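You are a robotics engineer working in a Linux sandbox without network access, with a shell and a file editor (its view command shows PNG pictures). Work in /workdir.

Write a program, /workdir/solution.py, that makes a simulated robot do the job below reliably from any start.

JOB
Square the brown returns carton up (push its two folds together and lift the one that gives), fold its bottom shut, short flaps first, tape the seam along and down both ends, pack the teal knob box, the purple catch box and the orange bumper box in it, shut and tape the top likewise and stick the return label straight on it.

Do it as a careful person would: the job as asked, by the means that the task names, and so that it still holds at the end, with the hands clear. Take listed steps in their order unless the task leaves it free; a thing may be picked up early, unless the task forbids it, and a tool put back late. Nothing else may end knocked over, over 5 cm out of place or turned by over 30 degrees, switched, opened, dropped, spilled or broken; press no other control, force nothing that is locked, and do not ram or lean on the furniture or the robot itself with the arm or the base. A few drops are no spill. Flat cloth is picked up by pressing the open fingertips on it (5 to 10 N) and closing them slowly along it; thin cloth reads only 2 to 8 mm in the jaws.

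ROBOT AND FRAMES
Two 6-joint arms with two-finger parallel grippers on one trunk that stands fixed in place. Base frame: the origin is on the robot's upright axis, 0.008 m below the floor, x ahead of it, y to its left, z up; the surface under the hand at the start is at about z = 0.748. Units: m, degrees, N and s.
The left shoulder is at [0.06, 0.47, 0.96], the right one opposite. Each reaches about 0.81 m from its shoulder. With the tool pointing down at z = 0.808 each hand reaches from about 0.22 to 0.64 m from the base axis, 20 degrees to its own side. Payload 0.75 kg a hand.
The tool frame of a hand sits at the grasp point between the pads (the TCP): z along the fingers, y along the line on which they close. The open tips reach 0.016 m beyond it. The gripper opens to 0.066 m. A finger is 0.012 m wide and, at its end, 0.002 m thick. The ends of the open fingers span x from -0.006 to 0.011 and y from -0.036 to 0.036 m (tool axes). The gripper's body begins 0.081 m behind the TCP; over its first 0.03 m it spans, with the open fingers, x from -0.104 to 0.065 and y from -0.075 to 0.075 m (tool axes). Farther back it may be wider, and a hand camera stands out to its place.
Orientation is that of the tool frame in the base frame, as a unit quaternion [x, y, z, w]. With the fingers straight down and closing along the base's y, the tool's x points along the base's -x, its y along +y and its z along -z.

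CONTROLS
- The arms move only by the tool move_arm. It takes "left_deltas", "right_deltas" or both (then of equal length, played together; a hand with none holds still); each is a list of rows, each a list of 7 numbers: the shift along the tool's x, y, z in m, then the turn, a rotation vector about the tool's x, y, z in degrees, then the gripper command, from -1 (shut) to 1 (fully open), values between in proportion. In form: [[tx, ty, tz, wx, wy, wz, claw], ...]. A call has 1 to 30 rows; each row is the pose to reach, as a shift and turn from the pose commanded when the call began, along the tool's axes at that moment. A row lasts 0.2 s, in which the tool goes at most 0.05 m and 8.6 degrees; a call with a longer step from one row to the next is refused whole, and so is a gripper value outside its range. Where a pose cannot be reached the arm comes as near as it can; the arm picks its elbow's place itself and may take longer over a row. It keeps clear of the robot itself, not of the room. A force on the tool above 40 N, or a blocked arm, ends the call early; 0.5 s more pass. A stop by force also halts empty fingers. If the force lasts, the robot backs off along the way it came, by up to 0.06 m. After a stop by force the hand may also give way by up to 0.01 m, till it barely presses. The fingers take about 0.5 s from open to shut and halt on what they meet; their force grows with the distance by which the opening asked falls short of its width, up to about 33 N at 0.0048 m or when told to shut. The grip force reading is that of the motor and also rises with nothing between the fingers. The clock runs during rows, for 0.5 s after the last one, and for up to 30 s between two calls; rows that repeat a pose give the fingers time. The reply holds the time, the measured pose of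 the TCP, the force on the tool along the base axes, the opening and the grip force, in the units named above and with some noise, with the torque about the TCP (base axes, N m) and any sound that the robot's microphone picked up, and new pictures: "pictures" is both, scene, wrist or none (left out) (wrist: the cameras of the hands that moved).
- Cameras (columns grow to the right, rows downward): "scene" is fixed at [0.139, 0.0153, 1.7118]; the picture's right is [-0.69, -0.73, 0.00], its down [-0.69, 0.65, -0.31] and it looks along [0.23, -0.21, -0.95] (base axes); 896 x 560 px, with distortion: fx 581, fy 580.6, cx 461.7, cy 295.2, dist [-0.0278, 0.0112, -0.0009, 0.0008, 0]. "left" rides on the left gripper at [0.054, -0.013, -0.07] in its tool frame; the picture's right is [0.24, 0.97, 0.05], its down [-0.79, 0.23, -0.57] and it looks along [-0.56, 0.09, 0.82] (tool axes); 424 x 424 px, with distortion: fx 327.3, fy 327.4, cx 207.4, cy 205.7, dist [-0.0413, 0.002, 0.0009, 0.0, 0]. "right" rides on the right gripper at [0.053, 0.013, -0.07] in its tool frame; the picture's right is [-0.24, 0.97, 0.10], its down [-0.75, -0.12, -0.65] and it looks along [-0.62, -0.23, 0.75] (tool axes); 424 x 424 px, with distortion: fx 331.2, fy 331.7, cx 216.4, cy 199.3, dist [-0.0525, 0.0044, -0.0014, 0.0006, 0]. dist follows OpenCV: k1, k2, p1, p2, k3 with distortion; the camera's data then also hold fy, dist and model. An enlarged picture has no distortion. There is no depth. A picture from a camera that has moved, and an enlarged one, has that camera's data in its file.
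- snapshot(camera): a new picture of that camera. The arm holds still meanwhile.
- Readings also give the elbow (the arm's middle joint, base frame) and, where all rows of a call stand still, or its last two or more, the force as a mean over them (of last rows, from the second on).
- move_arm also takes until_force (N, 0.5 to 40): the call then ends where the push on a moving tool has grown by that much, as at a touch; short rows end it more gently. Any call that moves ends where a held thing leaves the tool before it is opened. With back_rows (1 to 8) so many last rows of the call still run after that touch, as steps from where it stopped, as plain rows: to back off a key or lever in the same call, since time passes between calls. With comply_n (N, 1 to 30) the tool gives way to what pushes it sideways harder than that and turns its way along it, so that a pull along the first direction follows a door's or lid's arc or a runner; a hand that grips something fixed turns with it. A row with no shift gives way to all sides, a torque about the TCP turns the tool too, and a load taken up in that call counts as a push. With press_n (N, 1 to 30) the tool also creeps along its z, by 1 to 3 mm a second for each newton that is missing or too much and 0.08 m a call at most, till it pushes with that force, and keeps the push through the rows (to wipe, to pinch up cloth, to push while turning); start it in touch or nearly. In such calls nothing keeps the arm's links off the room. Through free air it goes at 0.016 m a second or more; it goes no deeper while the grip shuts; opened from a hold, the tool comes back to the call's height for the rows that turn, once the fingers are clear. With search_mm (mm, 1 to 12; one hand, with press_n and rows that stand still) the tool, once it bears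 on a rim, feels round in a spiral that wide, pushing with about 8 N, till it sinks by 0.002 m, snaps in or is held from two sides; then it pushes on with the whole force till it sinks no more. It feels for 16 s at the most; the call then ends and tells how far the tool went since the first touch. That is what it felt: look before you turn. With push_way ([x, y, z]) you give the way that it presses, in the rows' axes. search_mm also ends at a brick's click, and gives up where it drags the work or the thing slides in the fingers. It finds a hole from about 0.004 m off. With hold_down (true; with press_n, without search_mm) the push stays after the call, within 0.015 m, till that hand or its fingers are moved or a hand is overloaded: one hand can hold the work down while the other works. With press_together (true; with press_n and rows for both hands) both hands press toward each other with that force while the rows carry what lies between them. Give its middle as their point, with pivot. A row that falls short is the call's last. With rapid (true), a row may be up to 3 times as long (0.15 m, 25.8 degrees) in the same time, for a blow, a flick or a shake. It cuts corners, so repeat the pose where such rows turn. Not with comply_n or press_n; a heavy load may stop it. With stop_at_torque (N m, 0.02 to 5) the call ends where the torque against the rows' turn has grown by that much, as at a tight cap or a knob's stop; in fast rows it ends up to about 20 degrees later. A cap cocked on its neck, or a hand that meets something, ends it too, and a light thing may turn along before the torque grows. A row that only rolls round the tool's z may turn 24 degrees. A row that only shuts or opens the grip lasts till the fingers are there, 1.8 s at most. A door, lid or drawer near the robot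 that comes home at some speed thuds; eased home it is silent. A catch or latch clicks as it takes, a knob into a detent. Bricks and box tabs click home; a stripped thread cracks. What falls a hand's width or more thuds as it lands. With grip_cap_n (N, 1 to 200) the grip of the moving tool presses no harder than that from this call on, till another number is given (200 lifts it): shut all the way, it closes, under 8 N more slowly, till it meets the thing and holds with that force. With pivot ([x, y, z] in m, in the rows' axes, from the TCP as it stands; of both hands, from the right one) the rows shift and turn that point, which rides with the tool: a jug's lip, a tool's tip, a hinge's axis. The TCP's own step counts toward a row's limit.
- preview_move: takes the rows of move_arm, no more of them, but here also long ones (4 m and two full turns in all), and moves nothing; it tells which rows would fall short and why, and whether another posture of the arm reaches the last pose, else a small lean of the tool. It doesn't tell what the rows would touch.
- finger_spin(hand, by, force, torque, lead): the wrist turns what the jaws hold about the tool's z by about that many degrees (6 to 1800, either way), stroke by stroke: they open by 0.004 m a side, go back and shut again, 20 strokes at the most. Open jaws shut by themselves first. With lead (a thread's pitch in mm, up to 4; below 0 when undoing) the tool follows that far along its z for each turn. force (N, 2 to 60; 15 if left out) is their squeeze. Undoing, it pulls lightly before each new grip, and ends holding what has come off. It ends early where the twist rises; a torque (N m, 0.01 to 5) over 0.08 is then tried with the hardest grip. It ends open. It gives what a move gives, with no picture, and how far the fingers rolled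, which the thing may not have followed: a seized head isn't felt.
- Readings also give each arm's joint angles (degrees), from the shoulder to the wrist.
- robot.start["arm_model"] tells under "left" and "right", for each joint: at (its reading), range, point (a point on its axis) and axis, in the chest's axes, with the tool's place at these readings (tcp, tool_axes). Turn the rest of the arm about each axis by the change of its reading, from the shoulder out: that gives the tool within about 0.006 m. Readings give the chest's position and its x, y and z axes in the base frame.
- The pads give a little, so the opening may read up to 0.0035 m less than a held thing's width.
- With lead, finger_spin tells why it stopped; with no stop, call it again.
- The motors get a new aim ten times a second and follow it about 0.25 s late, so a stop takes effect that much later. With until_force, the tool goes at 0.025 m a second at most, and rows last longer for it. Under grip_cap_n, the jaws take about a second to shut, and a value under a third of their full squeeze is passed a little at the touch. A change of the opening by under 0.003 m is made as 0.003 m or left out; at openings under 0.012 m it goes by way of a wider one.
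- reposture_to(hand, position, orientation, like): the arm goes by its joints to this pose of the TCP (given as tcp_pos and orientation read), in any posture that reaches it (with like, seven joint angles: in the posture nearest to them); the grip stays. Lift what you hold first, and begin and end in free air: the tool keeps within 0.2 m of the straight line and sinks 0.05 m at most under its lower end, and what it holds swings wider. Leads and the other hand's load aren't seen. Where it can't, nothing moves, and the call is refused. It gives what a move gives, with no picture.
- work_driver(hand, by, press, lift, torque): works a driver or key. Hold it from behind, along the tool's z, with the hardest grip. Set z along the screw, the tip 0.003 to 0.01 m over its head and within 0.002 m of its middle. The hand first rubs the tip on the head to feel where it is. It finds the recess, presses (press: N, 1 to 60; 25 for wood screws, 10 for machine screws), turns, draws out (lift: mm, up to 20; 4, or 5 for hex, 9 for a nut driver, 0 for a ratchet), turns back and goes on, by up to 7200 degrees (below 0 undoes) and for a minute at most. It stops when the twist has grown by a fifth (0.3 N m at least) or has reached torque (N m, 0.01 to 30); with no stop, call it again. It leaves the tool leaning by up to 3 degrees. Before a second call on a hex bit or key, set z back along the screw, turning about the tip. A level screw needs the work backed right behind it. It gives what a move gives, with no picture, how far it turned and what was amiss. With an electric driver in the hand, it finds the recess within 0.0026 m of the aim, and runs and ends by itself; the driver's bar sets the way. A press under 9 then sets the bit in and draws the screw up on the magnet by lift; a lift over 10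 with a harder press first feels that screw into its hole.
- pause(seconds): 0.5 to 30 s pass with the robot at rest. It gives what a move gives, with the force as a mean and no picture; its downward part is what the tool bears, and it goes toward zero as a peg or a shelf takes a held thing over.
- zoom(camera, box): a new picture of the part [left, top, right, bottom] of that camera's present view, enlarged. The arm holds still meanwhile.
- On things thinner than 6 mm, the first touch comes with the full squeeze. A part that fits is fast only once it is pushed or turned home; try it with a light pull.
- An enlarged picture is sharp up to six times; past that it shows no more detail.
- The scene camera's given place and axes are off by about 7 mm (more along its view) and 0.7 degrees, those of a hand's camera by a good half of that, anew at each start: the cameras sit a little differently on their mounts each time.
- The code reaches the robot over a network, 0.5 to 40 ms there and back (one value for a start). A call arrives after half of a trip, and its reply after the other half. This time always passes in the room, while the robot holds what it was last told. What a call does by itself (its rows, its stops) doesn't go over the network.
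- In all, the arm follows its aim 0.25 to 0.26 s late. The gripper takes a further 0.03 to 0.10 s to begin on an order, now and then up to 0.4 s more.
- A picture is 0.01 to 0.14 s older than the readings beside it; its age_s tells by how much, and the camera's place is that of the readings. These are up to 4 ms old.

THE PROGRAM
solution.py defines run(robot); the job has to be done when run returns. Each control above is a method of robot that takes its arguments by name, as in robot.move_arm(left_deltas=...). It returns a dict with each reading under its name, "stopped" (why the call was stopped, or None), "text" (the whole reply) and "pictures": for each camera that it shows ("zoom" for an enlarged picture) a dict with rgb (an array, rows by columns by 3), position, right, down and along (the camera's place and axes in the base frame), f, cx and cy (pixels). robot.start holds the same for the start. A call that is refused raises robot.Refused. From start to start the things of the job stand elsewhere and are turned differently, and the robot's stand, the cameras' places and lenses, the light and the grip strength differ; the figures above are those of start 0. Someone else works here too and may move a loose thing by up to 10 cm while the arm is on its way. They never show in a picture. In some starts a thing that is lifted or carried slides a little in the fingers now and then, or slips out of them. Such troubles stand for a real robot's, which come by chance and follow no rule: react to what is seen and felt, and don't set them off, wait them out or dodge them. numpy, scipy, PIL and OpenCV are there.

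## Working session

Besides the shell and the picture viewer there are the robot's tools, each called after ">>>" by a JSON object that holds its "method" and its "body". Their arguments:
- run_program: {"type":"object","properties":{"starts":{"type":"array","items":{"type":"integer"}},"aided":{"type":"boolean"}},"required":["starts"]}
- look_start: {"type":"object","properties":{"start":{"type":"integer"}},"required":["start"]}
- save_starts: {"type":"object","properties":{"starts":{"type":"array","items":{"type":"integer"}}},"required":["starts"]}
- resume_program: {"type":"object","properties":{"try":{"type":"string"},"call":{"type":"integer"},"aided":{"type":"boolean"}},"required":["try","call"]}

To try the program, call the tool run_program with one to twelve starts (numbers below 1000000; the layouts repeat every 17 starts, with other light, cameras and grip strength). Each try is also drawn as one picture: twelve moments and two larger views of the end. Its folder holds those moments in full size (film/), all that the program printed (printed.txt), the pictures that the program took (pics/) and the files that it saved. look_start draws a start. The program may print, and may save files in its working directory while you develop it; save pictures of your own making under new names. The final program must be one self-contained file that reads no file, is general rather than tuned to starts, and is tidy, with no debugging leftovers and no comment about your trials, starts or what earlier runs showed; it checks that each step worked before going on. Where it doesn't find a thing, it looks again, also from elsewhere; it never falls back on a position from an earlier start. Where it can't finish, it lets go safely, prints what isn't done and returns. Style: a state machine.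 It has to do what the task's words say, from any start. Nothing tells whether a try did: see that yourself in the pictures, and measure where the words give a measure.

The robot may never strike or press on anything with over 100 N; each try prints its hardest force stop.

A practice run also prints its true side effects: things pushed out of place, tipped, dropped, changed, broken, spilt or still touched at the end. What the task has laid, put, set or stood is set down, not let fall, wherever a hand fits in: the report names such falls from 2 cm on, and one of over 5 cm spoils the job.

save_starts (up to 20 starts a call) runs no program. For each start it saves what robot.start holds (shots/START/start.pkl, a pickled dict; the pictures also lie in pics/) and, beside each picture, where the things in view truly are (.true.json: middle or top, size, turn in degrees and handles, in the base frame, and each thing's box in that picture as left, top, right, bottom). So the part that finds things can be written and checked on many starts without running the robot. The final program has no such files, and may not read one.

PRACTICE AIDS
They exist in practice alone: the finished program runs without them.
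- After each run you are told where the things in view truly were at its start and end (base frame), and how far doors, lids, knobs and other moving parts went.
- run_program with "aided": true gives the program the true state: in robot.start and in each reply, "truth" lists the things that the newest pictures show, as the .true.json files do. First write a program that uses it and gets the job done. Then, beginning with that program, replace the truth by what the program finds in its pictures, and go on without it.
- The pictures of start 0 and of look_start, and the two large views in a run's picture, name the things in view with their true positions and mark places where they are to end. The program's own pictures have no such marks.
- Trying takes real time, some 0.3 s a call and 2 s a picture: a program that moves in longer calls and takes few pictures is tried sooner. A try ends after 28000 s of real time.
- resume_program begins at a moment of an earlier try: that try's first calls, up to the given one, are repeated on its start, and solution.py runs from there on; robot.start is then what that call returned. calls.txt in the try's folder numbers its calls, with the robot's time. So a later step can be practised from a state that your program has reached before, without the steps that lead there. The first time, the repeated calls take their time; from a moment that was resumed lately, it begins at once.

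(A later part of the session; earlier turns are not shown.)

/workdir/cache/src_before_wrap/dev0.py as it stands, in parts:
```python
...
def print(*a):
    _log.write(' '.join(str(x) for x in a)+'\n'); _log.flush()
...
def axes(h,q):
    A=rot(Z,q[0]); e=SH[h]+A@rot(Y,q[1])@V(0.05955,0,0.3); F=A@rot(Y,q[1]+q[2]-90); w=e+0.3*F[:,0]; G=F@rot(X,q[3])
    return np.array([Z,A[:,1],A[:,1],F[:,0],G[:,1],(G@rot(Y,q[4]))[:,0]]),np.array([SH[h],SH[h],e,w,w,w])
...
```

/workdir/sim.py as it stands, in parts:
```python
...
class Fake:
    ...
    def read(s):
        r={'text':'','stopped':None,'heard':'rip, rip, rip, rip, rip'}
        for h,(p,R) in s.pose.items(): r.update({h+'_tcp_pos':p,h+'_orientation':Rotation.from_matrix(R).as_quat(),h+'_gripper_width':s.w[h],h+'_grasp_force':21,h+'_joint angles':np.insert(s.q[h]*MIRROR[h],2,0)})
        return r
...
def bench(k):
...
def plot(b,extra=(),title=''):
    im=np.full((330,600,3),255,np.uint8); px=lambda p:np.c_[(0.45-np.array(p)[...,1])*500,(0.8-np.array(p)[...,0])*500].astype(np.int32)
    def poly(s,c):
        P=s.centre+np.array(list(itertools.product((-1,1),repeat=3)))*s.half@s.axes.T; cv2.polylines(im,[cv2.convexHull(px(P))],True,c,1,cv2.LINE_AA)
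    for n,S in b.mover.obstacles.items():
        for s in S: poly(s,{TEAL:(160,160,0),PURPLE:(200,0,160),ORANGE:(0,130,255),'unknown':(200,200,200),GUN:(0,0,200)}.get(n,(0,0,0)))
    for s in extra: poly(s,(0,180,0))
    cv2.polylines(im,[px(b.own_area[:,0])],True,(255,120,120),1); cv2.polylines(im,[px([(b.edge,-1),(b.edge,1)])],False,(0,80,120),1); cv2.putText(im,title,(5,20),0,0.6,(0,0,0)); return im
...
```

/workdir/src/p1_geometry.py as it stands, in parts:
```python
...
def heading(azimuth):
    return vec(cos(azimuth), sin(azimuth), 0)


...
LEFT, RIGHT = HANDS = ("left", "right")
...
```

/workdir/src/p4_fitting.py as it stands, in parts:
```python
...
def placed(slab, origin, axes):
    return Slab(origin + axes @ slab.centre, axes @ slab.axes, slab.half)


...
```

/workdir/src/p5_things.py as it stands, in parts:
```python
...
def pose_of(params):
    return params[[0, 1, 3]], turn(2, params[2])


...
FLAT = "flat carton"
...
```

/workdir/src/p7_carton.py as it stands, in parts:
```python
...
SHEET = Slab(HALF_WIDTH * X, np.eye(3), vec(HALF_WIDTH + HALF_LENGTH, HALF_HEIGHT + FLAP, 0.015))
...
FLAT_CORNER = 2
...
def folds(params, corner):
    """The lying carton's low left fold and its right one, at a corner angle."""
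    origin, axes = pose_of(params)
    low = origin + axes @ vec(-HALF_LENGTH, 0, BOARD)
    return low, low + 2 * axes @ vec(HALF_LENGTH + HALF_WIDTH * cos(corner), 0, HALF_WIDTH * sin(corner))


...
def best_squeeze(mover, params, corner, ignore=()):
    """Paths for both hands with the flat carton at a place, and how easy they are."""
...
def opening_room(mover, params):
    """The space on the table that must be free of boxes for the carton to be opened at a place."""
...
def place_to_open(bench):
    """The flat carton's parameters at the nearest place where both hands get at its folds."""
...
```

```bash
cd /workdir && cat src/p6_bench.py; cat PP
```

```text
# ---------------------------------------------------------------- the opened carton

CARTON, TABLE = "carton", "table"
LYING, BOTTOM_UP, UPRIGHT = 90, 0, 180  # its postures, by its roll about its length
FAR_END, LEFT_SIDE, NEAR_END, RIGHT_SIDE = SIDES = range(4)  # a quarter turn apart
SHORT_FLAPS, LONG_FLAPS = [FAR_END, NEAR_END], [RIGHT_SIDE, LEFT_SIDE]
END_FACE = HALF_LENGTH + BOARD
TAPE_HALF = vec(END_FACE, 0.024, 0.0003)


class Carton:
    """The opened carton: x, y, yaw, table height, corner angle and its four upper flaps' angles.

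    While it lies on a long wall, x and y are those of that wall's middle.
    """

    def __init__(self, posture, params, taped=False):
        self.posture, self.params, self.taped = posture, params, taped
        self.yaw, self.corner, self.flaps = params[2], params[4], params[5:]
        self.along, self.across = heading(self.yaw), heading(self.yaw + 90)
        self.centre, self.axes = pose_of(params)
        if posture == LYING:
            self.axes = self.axes @ turn(0, 90)
            self.centre += BOARD * Z + HALF_WIDTH * self.axes @ heading(self.corner)
        else:
            self.centre += (HALF_HEIGHT + BOARD / 2 + FLAP * (posture == BOTTOM_UP)) * Z

    def with_params(self, params):
        return Carton(self.posture, params, self.taped)

    def with_flaps(self, sides, angle):
        return self.with_params(np.r_[self.params[:5], np.where(np.isin(SIDES, sides), angle, self.flaps)])

    def part_way(self, other, share):
        """The carton as it is, on a share of the way to another's place."""
        return self.with_params(np.r_[(self.params + share * (other.params - self.params))[:3], self.params[3:]])

    def toward(self, other, share, height):
        """The centre, at a height, and the yaw on a share of the way to another's place."""
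        x, y, yaw = self.part_way(other, share).params[:3]
        return vec(x, y, height), yaw

    def top(self, along=0.0, across=0.0, up=0.0):
        """A point, from the middle of the upper face as it is when shut."""
        return self.centre + self.axes @ vec(along, across, up + HALF_HEIGHT + BOARD / 2)

    def footprint(self, spare=0.02):
        """The space that it takes up when standing, with some to spare."""
        return Slab(self.centre, self.axes, vec(END_FACE + spare, HALF_WIDTH + spare, 0.2))

    def hinge(self, side):
        """The middle of an upper flap's crease, and axes whose x points out of the carton."""
        if side in LONG_FLAPS:
            middle, axes, height = HALF_WIDTH * heading(self.corner + 90 * side - 90), turn(2, 90 * side), HALF_HEIGHT
        else:
            middle, axes = HALF_LENGTH * heading(90 * side), turn(2, self.corner + 90 * side - 90)
            height = HALF_HEIGHT - BOARD
        return self.centre + self.axes @ (middle + axes @ vec(BOARD / 2, 0, height)), self.axes @ axes

    def outline(self):
        parts = [sheet_outline(Slab(self.top(up=0.002), self.axes, TAPE_HALF), (9, 2))] * self.taped
        for side in SIDES:
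            hinge, axes = self.hinge(side)
            short = side in SHORT_FLAPS
            length, height, count = (HALF_WIDTH, HALF_HEIGHT - BOARD, 9) if short else (HALF_LENGTH, HALF_HEIGHT, 11)
            flap, bent = vec(BOARD / 2, length - BOARD * short, FLAP / 2), axes @ turn(1, -self.flaps[side])
            wall = Slab(hinge - height * axes[:, 2], axes, vec(BOARD / 2, length, height))
            parts += [slab_outline(wall, (0, count * (self.posture == UPRIGHT), 6)),
                      slab_outline(Slab(hinge + FLAP / 2 * bent[:, 2], bent, flap), (0, count, 7))]
            if self.posture != UPRIGHT:
                parts.append(slab_outline(Slab(hinge - (2 * height + FLAP / 2) * axes[:, 2], axes, flap),
                                          (0, count, 4)))
        return assemble(parts)

    @property
    def slabs(self):
        return self.outline.slabs

    @property
    def looseness(self):
        """What a mishap may have changed in its shape."""
        if self.taped:
            return {}
        if self.posture == LYING:
            return {"corners": range(15, 125, 5)}
        return {"flaps": np.flatnonzero(self.flaps < FOLDED)}

    def sighted(self, views, others, flaps=(), corners=()):
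        """The carton as the views show it, and how well they do (0: not at all).

        The flaps named may be at any angle, and its corner angle any of those given.
        """
        fitter = Fitter(lambda params: self.with_params(params).outline, views, others)
        leeway = vec(0.01, 0.01, 4, 0, 3, *[3 * (self.posture != LYING and not self.taped)] * 4)

        def swept(params, index, values):
            return fitter.search([np.r_[params[:index], value, params[index + 1:]] for value in values], blur=0.002)[0]

        def settled(params):
            for side in flaps:
                params = swept(params, 5 + side, range(-12, 115, 3))
            return fitter.refine(params, leeway)

        starts = [np.r_[self.params[:4], corner, self.flaps] for corner in corners or [self.corner]]
        fit = settled(fitter.locate(starts, leeway, 0.024, (-3, 0, 3)) if corners
                      else fitter.refine(self.params, leeway))
        for radius, turns, step in ((0.01, (-3, 0, 3), 0.003), (0.03, (-8, -4, 0, 4, 8), 0.005),
                                    (0.14, range(-36, 37, 4), 0.008)):
            squared = [np.r_[fit[:4], 90, fit[5:]]] * bool(abs(fit[4] - 90) > 5)
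            other = fitter.locate([fit, *squared], leeway, radius, turns, step, 2)
            if fitter.support(other) > fitter.support(fit) + fitter.doubt(other):
                fit = settled(other)
        LOG("carton", fit, fitter.support(fit))
        return self.with_params(fit), fitter.support(fit) * (fitter.support(fit) > 0.18)


# ---------------------------------------------------------------- the bench

SURVEY_JOINTS = {
    LEFT: [(-60, 15, 107, 77, 42, 29), (-53, 12, 93, 13, 60, -63), (-40, 9, 110, -44, 31, -23),
           (-14, -10, 139, -84, 29, -105), (-31, 29, 60, -59, 60, -119), (-17, 28, 62, -53, 76, -13),
           (-10, 2, 114, -37, 82, -2)],
    RIGHT: [(22, -23, 142, -52, 29, -72), (51, 25, 97, -82, 75, -54), (41, 18, 89, -9, 61, 67),
            (14, 14, 78, 45, 61, 120), (35, 24, 72, 16, 67, 33), (5, 20, 81, 59, 87, -2),
            (10, -30, 150, 78, 39, -5)]}


def block(low, high):
    return Slab((vec(*low) + high) / 2, np.eye(3), (vec(*high) - low) / 2)


def easiest(choices, *ratings):
    """The first choice that is easy by all ratings, else the first that is about the easiest; and its worst rating."""
    best, best_ease = None, -np.inf
    for choice in choices:
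        ease, to_beat = np.inf, best_ease + 0.04
        for rate in ratings:
            if ease > to_beat:
                ease = min(ease, rate(choice))
        if ease > to_beat:
            best, best_ease = choice, ease
        if best_ease >= 0.6:
            break
    return best, best_ease


def alike(params, other, leeway=1):
    """Whether two places of a thing are much the same."""
    return np.linalg.norm((params - other)[:3] / (0.02, 0.02, 10)) < leeway


def bearing(hand, point):
    """The azimuth of a point from a hand's shoulder."""
    return azimuth_of(point - SHOULDER[hand])


class Bench:
    """What is known of the table and the things on it, and the looking that keeps it true."""

    def __init__(self, mover):
        self.mover, self.eyes = mover, Eyes(mover)
        self.things = things_of_the_job()
        self.table = self.edge = self.own_area = None
        self.views = []  # of the latest look
        self.rivals = []  # how else the carton may have ended up, should the present step go wrong
        mover.obstacles["unknown"] = [block((0.1, -1, 0), (1.3, 1, 0.86)), block((0.6, -1, 0), (1.3, 1, 1))]

    def others(self, *names):
        return [slab for other in self.things if other not in names for slab in self.mover.obstacles.get(other, [])]

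    def room(self, slabs, names):
        """The least gap between some slabs and the things named."""
        points = np.vstack([self.things[name].outline.points for name in names])
        return min(distance_to(slab, points).min() for slab in slabs)

    def box_ease(self, slabs):
        """Rates a space as easy if no box is in it, else as fairly so, since boxes can be moved."""
        return 0.61 - 0.08 * sum(self.room(slabs, [name]) < 0.002 for name in BOXES)

    def note(self, name, thing=None):
        """Records where a thing now is."""
        self.things[name] = thing or self.things[name]
        self.mover.obstacles[name] = self.things[name].slabs
        if name == CARTON:
            self.mover.obstacles.pop(FLAT, None)

    def survey(self, attempt):
        """Looks at the table from all round, calibrates the arms and cameras and finds the things.

        Each further attempt adds views from other places to those of the last one.
        """
        views = self.views = self.views[-17:]
        aside = 8 * sin(80 * attempt) * vec(1, 0, 0, 0, 0, 1)
        for pair in zip(*SURVEY_JOINTS.values()):
            self.mover.travel(hold=2, **{h: [Waypoint(*forward(h, aside + q), OPEN)] for h, q in zip(HANDS, pair)})
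            views += [self.eyes.wrist(hand) for hand in HANDS]
        self.park()
        views += [self.eyes.scene(vec(0.47, y, 0.75), 0.29) for y in (0.22, -0.1, -0.42)]
        self.table = table_height(self.eyes.calibrate(views))
        DUMP("survey", views)
        for name, thing in self.things.items():
            thing.params = None
            if not thing.find(views, self.table, self.others(name)):
                raise Setback(f"the {name} was not found")
            self.note(name)
        foot, facing = self.things[GUIDE].pose
        self.edge = min(table_edge(views, self.table, self.others(GUN)), foot[0] - 0.33,
                        *(self.things[name].outline.points[:, 0].min() for name in BOXES))
        corners = np.vstack([thing.outline.points[:, :2] for thing in self.things.values()])
        self.own_area = cv2.convexHull(np.vstack([corners, corners * (0, 1) + (self.edge, 0)]).astype(np.float32))
        border = max(self.things[name].params[1] for name in BOXES) + 0.06
        self.mover.obstacles[TABLE] = [block((0.15, -1, 0), (1.3, 1, self.table))]
        self.mover.obstacles["unknown"] = [
            placed(Slab(LEAFLET.centre - 0.05 * LEAFLET.axes[:, 2], LEAFLET.axes, vec(0.15, 0.25, 0.05)), foot, facing),
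            block((0.15, border, 0), (1.3, 1, self.table + 0.03)),
            block(self.things[LABEL].pose[0] + (-0.03, 0.08, 0), (1.3, 1, self.table + 0.08)),
            block(foot + (-0.05, 0.55, 0), (1.3, 1, self.table + 0.27)),
            block((foot[0] + 0.2, -1, 0), (1.3, 1, self.table + 0.3))]

    def park(self, hands=HANDS):
        """Folds arms back to where they hide least of the table from the scene camera."""
        spots = level_grid((0.28, -0.6), (0.76, 0.36), 0.75, 0.05)
        goals = {}
        for hand in hands:
            arm = self.mover.arms[hand]
            choices = [vec(waist * MIRROR[hand][0], -35, 125, 0, 80, 0) for waist in range(0, -121, -20)]
            q = min(choices, key=lambda q: behind_balls(self.eyes.overview.place, spots, *arm.balls(q)).sum())
            if rows_apart(q, arm.q) > 2:
                goals[hand] = [Waypoint(*forward(hand, q), arm.claw, bend=1)]
        self.mover.travel(**goals)

    def watch(self, target, hands=HANDS, aside=0, facing=Z):
        """Draws hands back to where their cameras show a place on a face and they hardly hide it."""
        around = target + level_grid((-0.12, -0.12), (0.13, 0.13), 0, 0.04)
        goals = {}
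        for hand in hands:
            arm = self.mover.arms[hand]

            def cost(waypoint):
                slant = max(0.55 - unit(waypoint.place + waypoint.axes @ CAMERA_PLACE - target) @ facing, 0)
                q = inverse(hand, waypoint.place, waypoint.axes)
                hidden = behind_balls(self.eyes.overview.place, around, *arm.balls(q)).mean()
                rows = abs((q - arm.q) / JOINT_STEP).max()
                return 2 * hidden + 3 * slant + rows / 60 - self.mover.ease(hand, [waypoint])

            choices = []
            for swing, pitch, distance in itertools.product((-35, -15, 5, 25), (36, 48, 60), (0.3, 0.4, 0.5)):
                azimuth = bearing(hand, target) - MIRROR[hand][0] * (swing + aside)
                axes = aim(azimuth, pitch + 34)
                choices.append(Waypoint(target - distance * aim(azimuth, pitch)[:, 2] - axes @ CAMERA_PLACE,
                                        axes, OPEN))
            if self.mover.ease(hand, best := [min(choices, key=cost)]) > 0:
                goals[hand] = best
        self.mover.travel(hold=2, **goals)

    def middle(self, name):
        thing = self.things[name]
        return thing.top() if name == CARTON else np.mean([slab.centre for slab in thing.slabs], axis=0)

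    def glance(self, name, hands, **loose):
        """Whether a thing is found in what the scene camera and some hands' cameras now show."""
        thing = self.things[name]
        views = [self.eyes.scene(self.middle(name), 0.3 if name in (FLAT, CARTON, GUN) else 0.2)]
        self.views = views = views + [self.eyes.wrist(hand) for hand in hands]
        DUMP(name.split()[0], views, thing=thing.params, posture=getattr(thing, "posture", None), taped=getattr(thing, "taped", None), others=self.others(name), loose=loose)
        if name == CARTON:
            thing, support = thing.sighted(views, self.others(name), **loose)
        else:
            support = thing.find(views, self.table, self.others(name))
        if support:
            self.note(name, thing)
        return support > 0

    def look(self, name, hands=HANDS, step_back=False, **loose):
        """Sees where a thing now is; from other places too, where the present views fail or surprise."""
        known, expected = self.things[name], self.things[name].params
        for attempt in range(step_back, 4):
            if attempt > step_back:
                hands = self.mover.empty(HANDS)
            if attempt:
                self.watch(self.middle(name), hands, (0, 0, -20, 20)[attempt])
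            if self.glance(name, hands, **loose) and (attempt or alike(self.things[name].params, expected)):
                return self.things[name]
            known.params = expected
            self.note(name, known)
        raise Setback(f"the {name} was not found")

    def approach(self, name, plan, watching=()):
        """Brings the hands to the start of a plan, made anew as long as the thing is seen to have moved.

        `plan` gives a list of waypoints for each hand; the last such plan is returned.
        A hand that has no part in it is parked, unless it is watching.
        """
        paths = plan()
        for _ in range(4):
            self.park(self.mover.empty(set(HANDS) - {*paths, *watching}))
< truncated 23 characters >travel(hold=2, **paths)
            expected, last_paths = self.things[name].params, paths
            found = self.look(name, self.mover.empty([*paths, *watching])).params
            paths = plan()
            if all(self.mover.arms[hand].ready_for(path) for hand, path in paths.items()):
                return paths
            if alike(found, expected, 0.15):
                return last_paths
        raise Setback(f"the {name} does not stay in one place")

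    def find_carton(self):
        """Looks which of its possible postures the carton has after a mishap."""
        guesses = [self.things[CARTON], *self.rivals] if CARTON in self.things else self.rivals
        if not guesses:
            return
        hands, middle = self.mover.empty(HANDS), guesses[-1].centre
        self.watch(middle, hands)
        views = [self.eyes.scene(middle, 0.35), *map(self.eyes.wrist, hands)]
        others = self.others(CARTON, FLAT)
        carton, support = max((guess.sighted(views, others, **guess.looseness) for guess in guesses),
                              key=lambda fit: fit[1])
        flat = self.things[FLAT]
        if guesses[0].posture == LYING and not guesses[0].taped and flat.find(views, self.table, others) > support:
            self.things.pop(CARTON, None)
            self.mover.obstacles.pop(CARTON, None)
            self.note(FLAT)
        else:
            require(support, "the carton was not found")
            self.note(CARTON, carton)
        self.rivals = []

    def lift(self, hand, cargo, height):
        """Makes sure that a hand has got hold of a thing, and lifts it."""
        self.mover.arms[hand].cargo = cargo
        self.mover.check_hold(hand)
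        del self.mover.obstacles[cargo.name]
        start = self.mover.arms[hand].waypoint
        rises = ([moved(start, 0.015 * Z), moved(start, 0.035 * Z + by), moved(start, height * Z + by)]
                 for by in [NOUGHT] + [0.025 * heading(way) for way in range(0, 360, 45) if cargo.name in BOXES])
        self.mover.go(0.08, **{hand: easiest(rises, lambda path: self.mover.ease(hand, path[2:]))[0]})
        self.mover.check_hold(hand)

    def free_hands(self):
        """Sets the carton down, notes what has been dropped, and takes the hands up out of the work."""
        mover = self.mover
        carrying = [hand for hand in HANDS if mover.arms[hand].cargo.name == CARTON and mover.holding(hand)]
        if carrying:
            mover.let_down(carrying)
        for hand, arm in mover.arms.items():
            mover.anchor(hand)
            name = arm.cargo.name
            if name and not mover.holding(hand):
                if name != CARTON:
                    (place, axes), thing = arm.pose, self.things[name]
                    thing.params = np.r_[(place + axes @ arm.cargo.centre)[:2], thing.params[2:]]
                arm.cargo = EMPTY
                self.note(name)
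            if arm.cargo is EMPTY:
                mover.shift(**{hand: 0.008 * Z})
                mover.grip(hand, OPEN if mover.opening(hand) > 0.001 else SHUT, grip_cap_n=200)
        for hand, arm in mover.arms.items():
            backs = [moved(arm.waypoint, 0.005 * Z - by * arm.pose[1][:, 2] * (arm.cargo is EMPTY))
                     for by in (0.05, 0.02)]
            rises = [[back, moved(back, up * Z)] for back in backs for up in (0.01, 0.03, 0.07, 0.12, 0.17)]
            if mover.clearance(hand, arm.q) < SAFE_GAP:
                mover.go(0.08, **{hand: easiest(rises, lambda path: mover.ease(hand, path[1:]))[0]})


#!/usr/bin/env python3
# PP glob: pop attempts: real force estimate (right), readings, outcome
exec(open('/workdir/off.py').read())
import re,json
for d in sorted(glob.glob('runs/'+sys.argv[1])):
    if not os.path.exists(d+'/kp.txt'): continue
    K={}
    for l in open(d+'/kp.txt'):
        h,qc,qr,f,mo,n=json.loads(l); K[h,n]=(np.array(qc),np.array(qr),np.array(f))
    L=open(d+'/log.txt').read().split('==== STATE ')
    for part in L:
        if not part.startswith('OPEN_UP') or ' miss ' not in part: continue
        tail=part[part.rindex(' miss '):]; o=[]
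        for m in list(re.finditer(r'\[(\d+) \d+\] T \[.*?LW=(\d+).* t(\d+)',tail))[:int(sys.argv[2]) if len(sys.argv)>2 else 2]:
            n=int(m[1])-1; n0=n0 if o else n; qc,qr,f=K[RIGHT,n]; p=forward(RIGHT,qr)[0]-SHOULDER[RIGHT]
            o.append(f"P{np.radians(qc[0]-qr[0]-0.13)*70/p[0]:.0f} f{np.linalg.norm(K[LEFT,n][2]):.0f}/{np.linalg.norm(f):.0f} LW{m[2]}"+(f" t{m[3]}" if m[3]!='0' else ''))
        if o: print(d[5:].replace('start',''),f"r{p[0]:.2f} pitch{math.degrees(math.asin(-forward(RIGHT,K[RIGHT,n0][1])[1][2,2])):.0f}/{math.degrees(math.asin(-forward(LEFT,K[LEFT,n0][1])[1][2,2])):.0f} {K[LEFT,n0][2].round().astype(int)}",*o,sep='; ')
```

```bash
cd /workdir && cat sim.py | head -120; ls cache | head -50; ls runs | tail -30
```

```text
# offline kinematic stand-in: sim.bench(k) gives a Bench for layout k whose looks change nothing
exec(open('/workdir/off.py').read())
def DUMP(*a,**k): pass
def TRACE(*a,**k): pass
def SAVE(*a): pass
class Fake:
    Refused=type('Refused',(Exception,),{})
    def __init__(s):
        s.q={h:vec(-20*MIRROR[h][0],-35,125,0,80,0) for h in HANDS}; s.pose={h:forward(h,s.q[h]) for h in HANDS}; s.pose={h:(p-0.016*R[:,2],R) for h,(p,R) in s.pose.items()}; s.w={h:0.066 for h in HANDS}; s.t=0; s.warn=[]; s.mover=None; s.q3=180
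        s.start=dict(s.read(),pictures=pickle.load(open('/workdir/shots/0/start.pkl','rb'))['pictures'])
    def read(s):
        r={'text':'','stopped':None,'heard':'rip, rip, rip, rip, rip'}
        for h,(p,R) in s.pose.items(): r.update({h+'_tcp_pos':p,h+'_orientation':Rotation.from_matrix(R).as_quat(),h+'_gripper_width':s.w[h],h+'_grasp_force':21,h+'_joint angles':np.insert(s.q[h]*MIRROR[h],2,0)})
        return r
    def reposture_to(s,**k): return s.read()
    def pause(s,seconds): s.t+=seconds; return s.read()
    def move_arm(s,**k):
        for h in HANDS:
            p0,R0=s.pose[h]
            for row in k.get(h+'_deltas',[]):
                n=len(k[h+'_deltas']); p,R=p0+R0@row[:3],R0@to_matrix(row[3:6]); pp,RR=s.pose[h]
                if np.linalg.norm(p-pp)>0.05 or angle_between(R,RR)>8.6: s.warn.append(f'ROW {h} {np.linalg.norm(p-pp):.3f} {angle_between(R,RR):.1f}')
                s.pose[h]=p,R; s.w[h]=0.033*(row[6]+1); q=s.q[h]=nearest(inverse(h,p+0.016*R[:,2],R),s.q[h]); s.warn+=['LIMIT']*int(abs(q[3:]).max()>175.3 and 'LIMIT' not in s.warn); s.q3=min(s.q3,q[2])
        s.t+=0.5+0.2*n; g=s.mover.clearance(LEFT,s.mover.arms[LEFT].q,ignore=s.mover.obstacles)
        if g<0.005: s.warn.append(f'ARMS {g:.3f}')
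        return s.read()
EDGE={0:.2,1:.28,2:.22,3:.19,4:.196,5:.252,6:.184,7:.308,9:.19,10:.328,12:.256,15:.224}
def bench(k):
    L=pickle.load(open(f'/workdir/cache/lay{k}.pkl','rb')); r=Fake(); m=r.mover=Mover(r)
    for h in HANDS: m.anchor(h)
    b=Bench(m); g=globals(); g['table_height']=lambda P:L[FLAT][3]; g['table_edge']=lambda *a:L.get('edge') or EDGE[k]
    def find(t,*a):
        if t.params is None: t.params=L[t.name]
        return True
    Mover.holding=lambda *a:True; Thing.find=find; Carton.sighted=lambda c,*a,**k:(c,1); Mover.error=lambda *a:NOUGHT
    Eyes.wrist=Eyes.scene=Eyes.calibrate=lambda *a:None
    b.survey(0); return b
LAYS=[k for k in range(17) if os.path.exists(f'/workdir/cache/lay{k}.pkl')]
def why(m,h,path,ignore=()):
    q=m.arms[h].postures(path); C,r=m.arms[h].balls(q,max(w.claw for w in path))
    G={n:min(((distance_to(s,C)-r).min(),np.unravel_index((distance_to(s,C)-r).argmin(),C.shape[:2])) for s in S) for n,S in m.obstacles.items() if n not in ignore}; n=min(G,key=G.get)
    M=np.minimum(q-JOINT_LOW,JOINT_HIGH-q); i,j=np.unravel_index(M.argmin(),M.shape)
    return f"{h[0]}: q3 {q[:,2].min():.0f} q{j+1}={q[i,j]:.0f}@{i} {n[:5]} {G[n][0]*1000:.0f}@{G[n][1][0]}b{G[n][1][1]}"+(' WIND' if abs(np.diff(q,axis=0)).max(initial=0)>120 else '')
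Mover.closing_in=lambda m:0
def plot(b,extra=(),title=''):
    im=np.full((330,600,3),255,np.uint8); px=lambda p:np.c_[(0.45-np.array(p)[...,1])*500,(0.8-np.array(p)[...,0])*500].astype(np.int32)
    def poly(s,c):
        P=s.centre+np.array(list(itertools.product((-1,1),repeat=3)))*s.half@s.axes.T; cv2.polylines(im,[cv2.convexHull(px(P))],True,c,1,cv2.LINE_AA)
    for n,S in b.mover.obstacles.items():
        for s in S: poly(s,{TEAL:(160,160,0),PURPLE:(200,0,160),ORANGE:(0,130,255),'unknown':(200,200,200),GUN:(0,0,200)}.get(n,(0,0,0)))
    for s in extra: poly(s,(0,180,0))
    cv2.polylines(im,[px(b.own_area[:,0])],True,(255,120,120),1); cv2.polylines(im,[px([(b.edge,-1),(b.edge,1)])],False,(0,80,120),1); cv2.putText(im,title,(5,20),0,0.6,(0,0,0)); return im
def state(path):
    import io
    class U(pickle.Unpickler):
        def persistent_load(s,k):
            if k[0]=='robot': return None
            if k[0]=='g': return globals()[k[1]]
            if k[0]=='img': return np.zeros(k[1],np.uint8)
            t=things_of_the_job()[k[1]]; t.params=k[2]; return t
    return U(open(path,'rb')).load()[2]
def looks_bare(*a): return False
def sighted_label(b,up):
    x,y,z=label_hold(b.things[CARTON],up*LABEL_HOVER).place; return vec(x,y,b.things[CARTON].yaw,z,0,0)
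def sight_gun(b): pass
_op=Mover.opening; Mover.opening=lambda m,h: 0.0233 if m.arms[h].cargo.name==GUN else _op(m,h)
Mover.push=lambda *a:20
final_solution.py
lay0.pkl
lay1.pkl
lay10.pkl
lay11.pkl
lay12.pkl
lay13.pkl
lay14.pkl
lay15.pkl
lay16.pkl
lay2.pkl
lay3.pkl
lay4.pkl
lay5.pkl
lay6.pkl
lay7.pkl
lay8.pkl
lay9.pkl
layouts.pkl
s10.pkl
s102.pkl
s103.pkl
s12.pkl
s15.pkl
s3.pkl
s36.pkl
s4.pkl
s44.pkl
s5.pkl
s6.pkl
s7.pkl
s9.pkl
src_before_wrap
093_start304
093_start306
093_start307
093_start308
093_start309
093_start312
093_start314
093_start315
093_start316
094_start215
094_start246
094_start301
094_start302
094_start312
094_start315
094_start407
094_start412
094_start413
094_start415
095_start415
096_start510
096_start511
096_start512
096_start513
096_start514
096_start515
096_start516
096_start517
096_start518
096_start519
```

```bash
cd /workdir && ./PP '09[45]*' 4 | cut -c1-150
```

```text
094_215; r0.31 pitch79/63 [-9 19 15]; P17 f26/18 LW2; P18 f23/18 LW6; P16 f16/16 LW14; P7 f8/7 LW30
094_246; r0.37 pitch79/62 [-8 16 16]; P19 f24/24 LW2; P19 f22/17 LW6; P19 f16/19 LW14; P9 f10/9 LW31
094_301; r0.34 pitch68/52 [-7 20 18]; P21 f28/25 LW2; P22 f23/24 LW7; P21 f19/21 LW15; P10 f10/10 LW30
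094_302; r0.35 pitch59/61 [-9 20 16]; P19 f27/19 LW3; P20 f21/21 LW7; P17 f17/17 LW15; P8 f13/9 LW30
094_312; r0.22 pitch76/60 [-8 24 17]; P23 f31/25 LW2; P25 f20/23 LW7; P23 f19/22 LW12 t1; P0 f9/7 LW2
094_312; r0.21 pitch67/60 [-2 18 21]; P24 f28/28 LW2; P26 f26/24 LW8; P23 f21/26 LW11 t1; P0 f11/6 LW2
094_312; r0.23 pitch76/60 [-7 24 17]; P21 f30/22 LW2; P22 f30/22 LW6; P18 f21/16 LW14; P7 f10/8 LW30
094_315; r0.26 pitch77/64 [-4 16 17]; P20 f23/20 LW2; P21 f25/21 LW6; P20 f18/20 LW10 t1; P17 f10/15 LW2 t11
094_315; r0.25 pitch77/64 [-10  25  22]; P16 f35/17 LW2; P18 f31/17 LW2 t2; P16 f23/16 LW13; P9 f14/10 LW23 t2
094_407; r0.31 pitch70/60 [-11  23  18]; P20 f32/21 LW2; P20 f25/20 LW7; P18 f17/18 LW14; P7 f11/10 LW30
094_412; r0.37 pitch75/61 [-11  22  23]; P22 f34/22 LW2; P21 f33/20 LW7; P21 f28/20 LW15; P11 f10/9 LW30
094_413; r0.31 pitch67/45 [-3 16 12]; P18 f21/20 LW3; P19 f26/20 LW7; P16 f12/18 LW15; P7 f9/8 LW30
094_415; r0.41 pitch79/56 [-7 15 18]; P18 f24/19 LW2; P18 f22/19 LW6; P18 f20/18 LW14; P10 f9/10 LW30
```

```bash
cd /workdir && cat > exp/t_open.py <<'EOF'
exec(open('/workdir/sim.py').read())
import multiprocessing as mp, time
def one(k):
    b=bench(k); p=b.things[FLAT].params; t=time.time(); g=place_to_open(b); t=time.time()-t
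    paths,e=best_squeeze(b.mover,g,FLAT_CORNER,BOXES)
    lo,hi=folds(g,2)
    pit={h:math.degrees(math.asin(-paths[h][3].axes[2,2])) for h in HANDS}
    off={h:(paths[h][3].place-f)@heading(g[2]+90) for h,f in zip(HANDS,(lo,hi))}
    room=opening_room(b.mover,g); nb=sum(b.room(room,[n])<0.002 for n in BOXES)
    s=f"{k}: at {p[:3].round(3)} by {(g-p)[:3].round(3)} A {lo[:2].round(2)} C {hi[:2].round(2)} e{e:.2f} L{pit[LEFT]:.0f}/{off[LEFT]:.2f} R{pit[RIGHT]:.0f}/{off[RIGHT]:.2f} boxes {nb} {t:.0f}s"
    return s,plot(b,[placed(SHEET,*pose_of(g))],str(k))
with mp.Pool(8) as P: R=P.map(one,range(17))
for s,_ in R: print(s)
ims=[R[k][1] for k in eval(os.environ.get('SHOW','[0,3,4,6,9,8]'))]
cv2.imwrite('v/a.jpg',np.vstack([np.hstack(ims[i:i+2]) for i in range(0,len(ims),2)]))
EOF
time python3 - < exp/t_open.py
```

```text
0: at [  0.356  -0.202 -76.043] by [0. 0. 0.] A [ 0.33 -0.1 ] C [ 0.42 -0.45] e0.75 L52/-0.00 R62/-0.00 boxes 0 0s
1: at [  0.46   -0.16  -94.018] by [0. 0. 0.] A [ 0.47 -0.05] C [ 0.44 -0.42] e0.89 L62/-0.02 R78/-0.02 boxes 1 7s
2: at [  0.439   0.001 -87.826] by [ 0.   -0.03  0.  ] A [0.44 0.08] C [ 0.45 -0.29] e0.90 L62/-0.00 R78/0.00 boxes 0 2s
3: at [  0.322  -0.102 -77.665] by [-0.019  0.023  0.   ] A [0.28 0.03] C [ 0.36 -0.33] e0.72 L52/-0.00 R78/-0.00 boxes 1 7s
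4: at [  0.316  -0.046 -71.849] by [0.026 0.015 0.   ] A [0.31 0.07] C [ 0.42 -0.28] e0.58 L52/-0.00 R78/0.02 boxes 1 11s
5: at [  0.455  -0.264 -93.407] by [-0.049  0.009  0.   ] A [ 0.41 -0.15] C [ 0.39 -0.51] e0.62 L45/-0.02 R78/-0.00 boxes 1 8s
6: at [  0.323  -0.19  -86.613] by [-0.03  -0.005  0.   ] A [ 0.29 -0.08] C [ 0.31 -0.45] e0.61 L52/-0.00 R78/-0.02 boxes 0 1s
7: at [  0.41   -0.123 -73.604] by [-0.01   0.028  0.   ] A [0.37 0.01] C [ 0.47 -0.34] e0.73 L52/-0.00 R78/0.00 boxes 2 5s
8: at [  0.424  -0.078 -82.447] by [-0.032  0.038  0.   ] A [0.38 0.07] C [ 0.43 -0.3 ] e0.58 L52/0.00 R78/-0.00 boxes 2 5s
9: at [  0.321  -0.148 -79.894] by [-0.03  -0.005  0.   ] A [ 0.27 -0.04] C [ 0.34 -0.41] e0.66 L57/-0.00 R78/-0.02 boxes 1 7s
10: at [   0.532   -0.14  -105.209] by [-0.069 -0.012  0.   ] A [ 0.49 -0.05] C [ 0.4 -0.4] e0.72 L52/-0.02 R62/-0.00 boxes 1 9s
11: at [  0.407  -0.137 -83.747] by [-0.043  0.025  0.   ] A [ 0.35 -0.  ] C [ 0.39 -0.37] e0.66 L57/0.00 R78/0.00 boxes 1 4s
12: at [  0.36   -0.172 -80.706] by [0. 0. 0.] A [ 0.34 -0.06] C [ 0.4  -0.43] e0.80 L52/0.00 R70/-0.00 boxes 2 5s
13: at [  0.429  -0.132 -94.878] by [0. 0. 0.] A [ 0.44 -0.02] C [ 0.41 -0.39] e0.94 L62/-0.00 R62/0.00 boxes 2 4s
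14: at [  0.412  -0.11  -88.738] by [-0.015  0.003  0.   ] A [0.39 0.  ] C [ 0.4  -0.37] e0.60 L62/0.00 R78/-0.02 boxes 1 3s
15: at [  0.354  -0.216 -89.315] by [-0.015  0.003  0.   ] A [ 0.34 -0.1 ] C [ 0.34 -0.47] e0.64 L62/0.00 R78/-0.02 boxes 1 3s
16: at [  0.384  -0.13  -91.78 ] by [0. 0. 0.] A [ 0.39 -0.02] C [ 0.38 -0.39] e1.00 L52/0.00 R70/-0.00 boxes 1 1s
real	0m16.888s
user	0m32.374s
sys	0m0.160s
```

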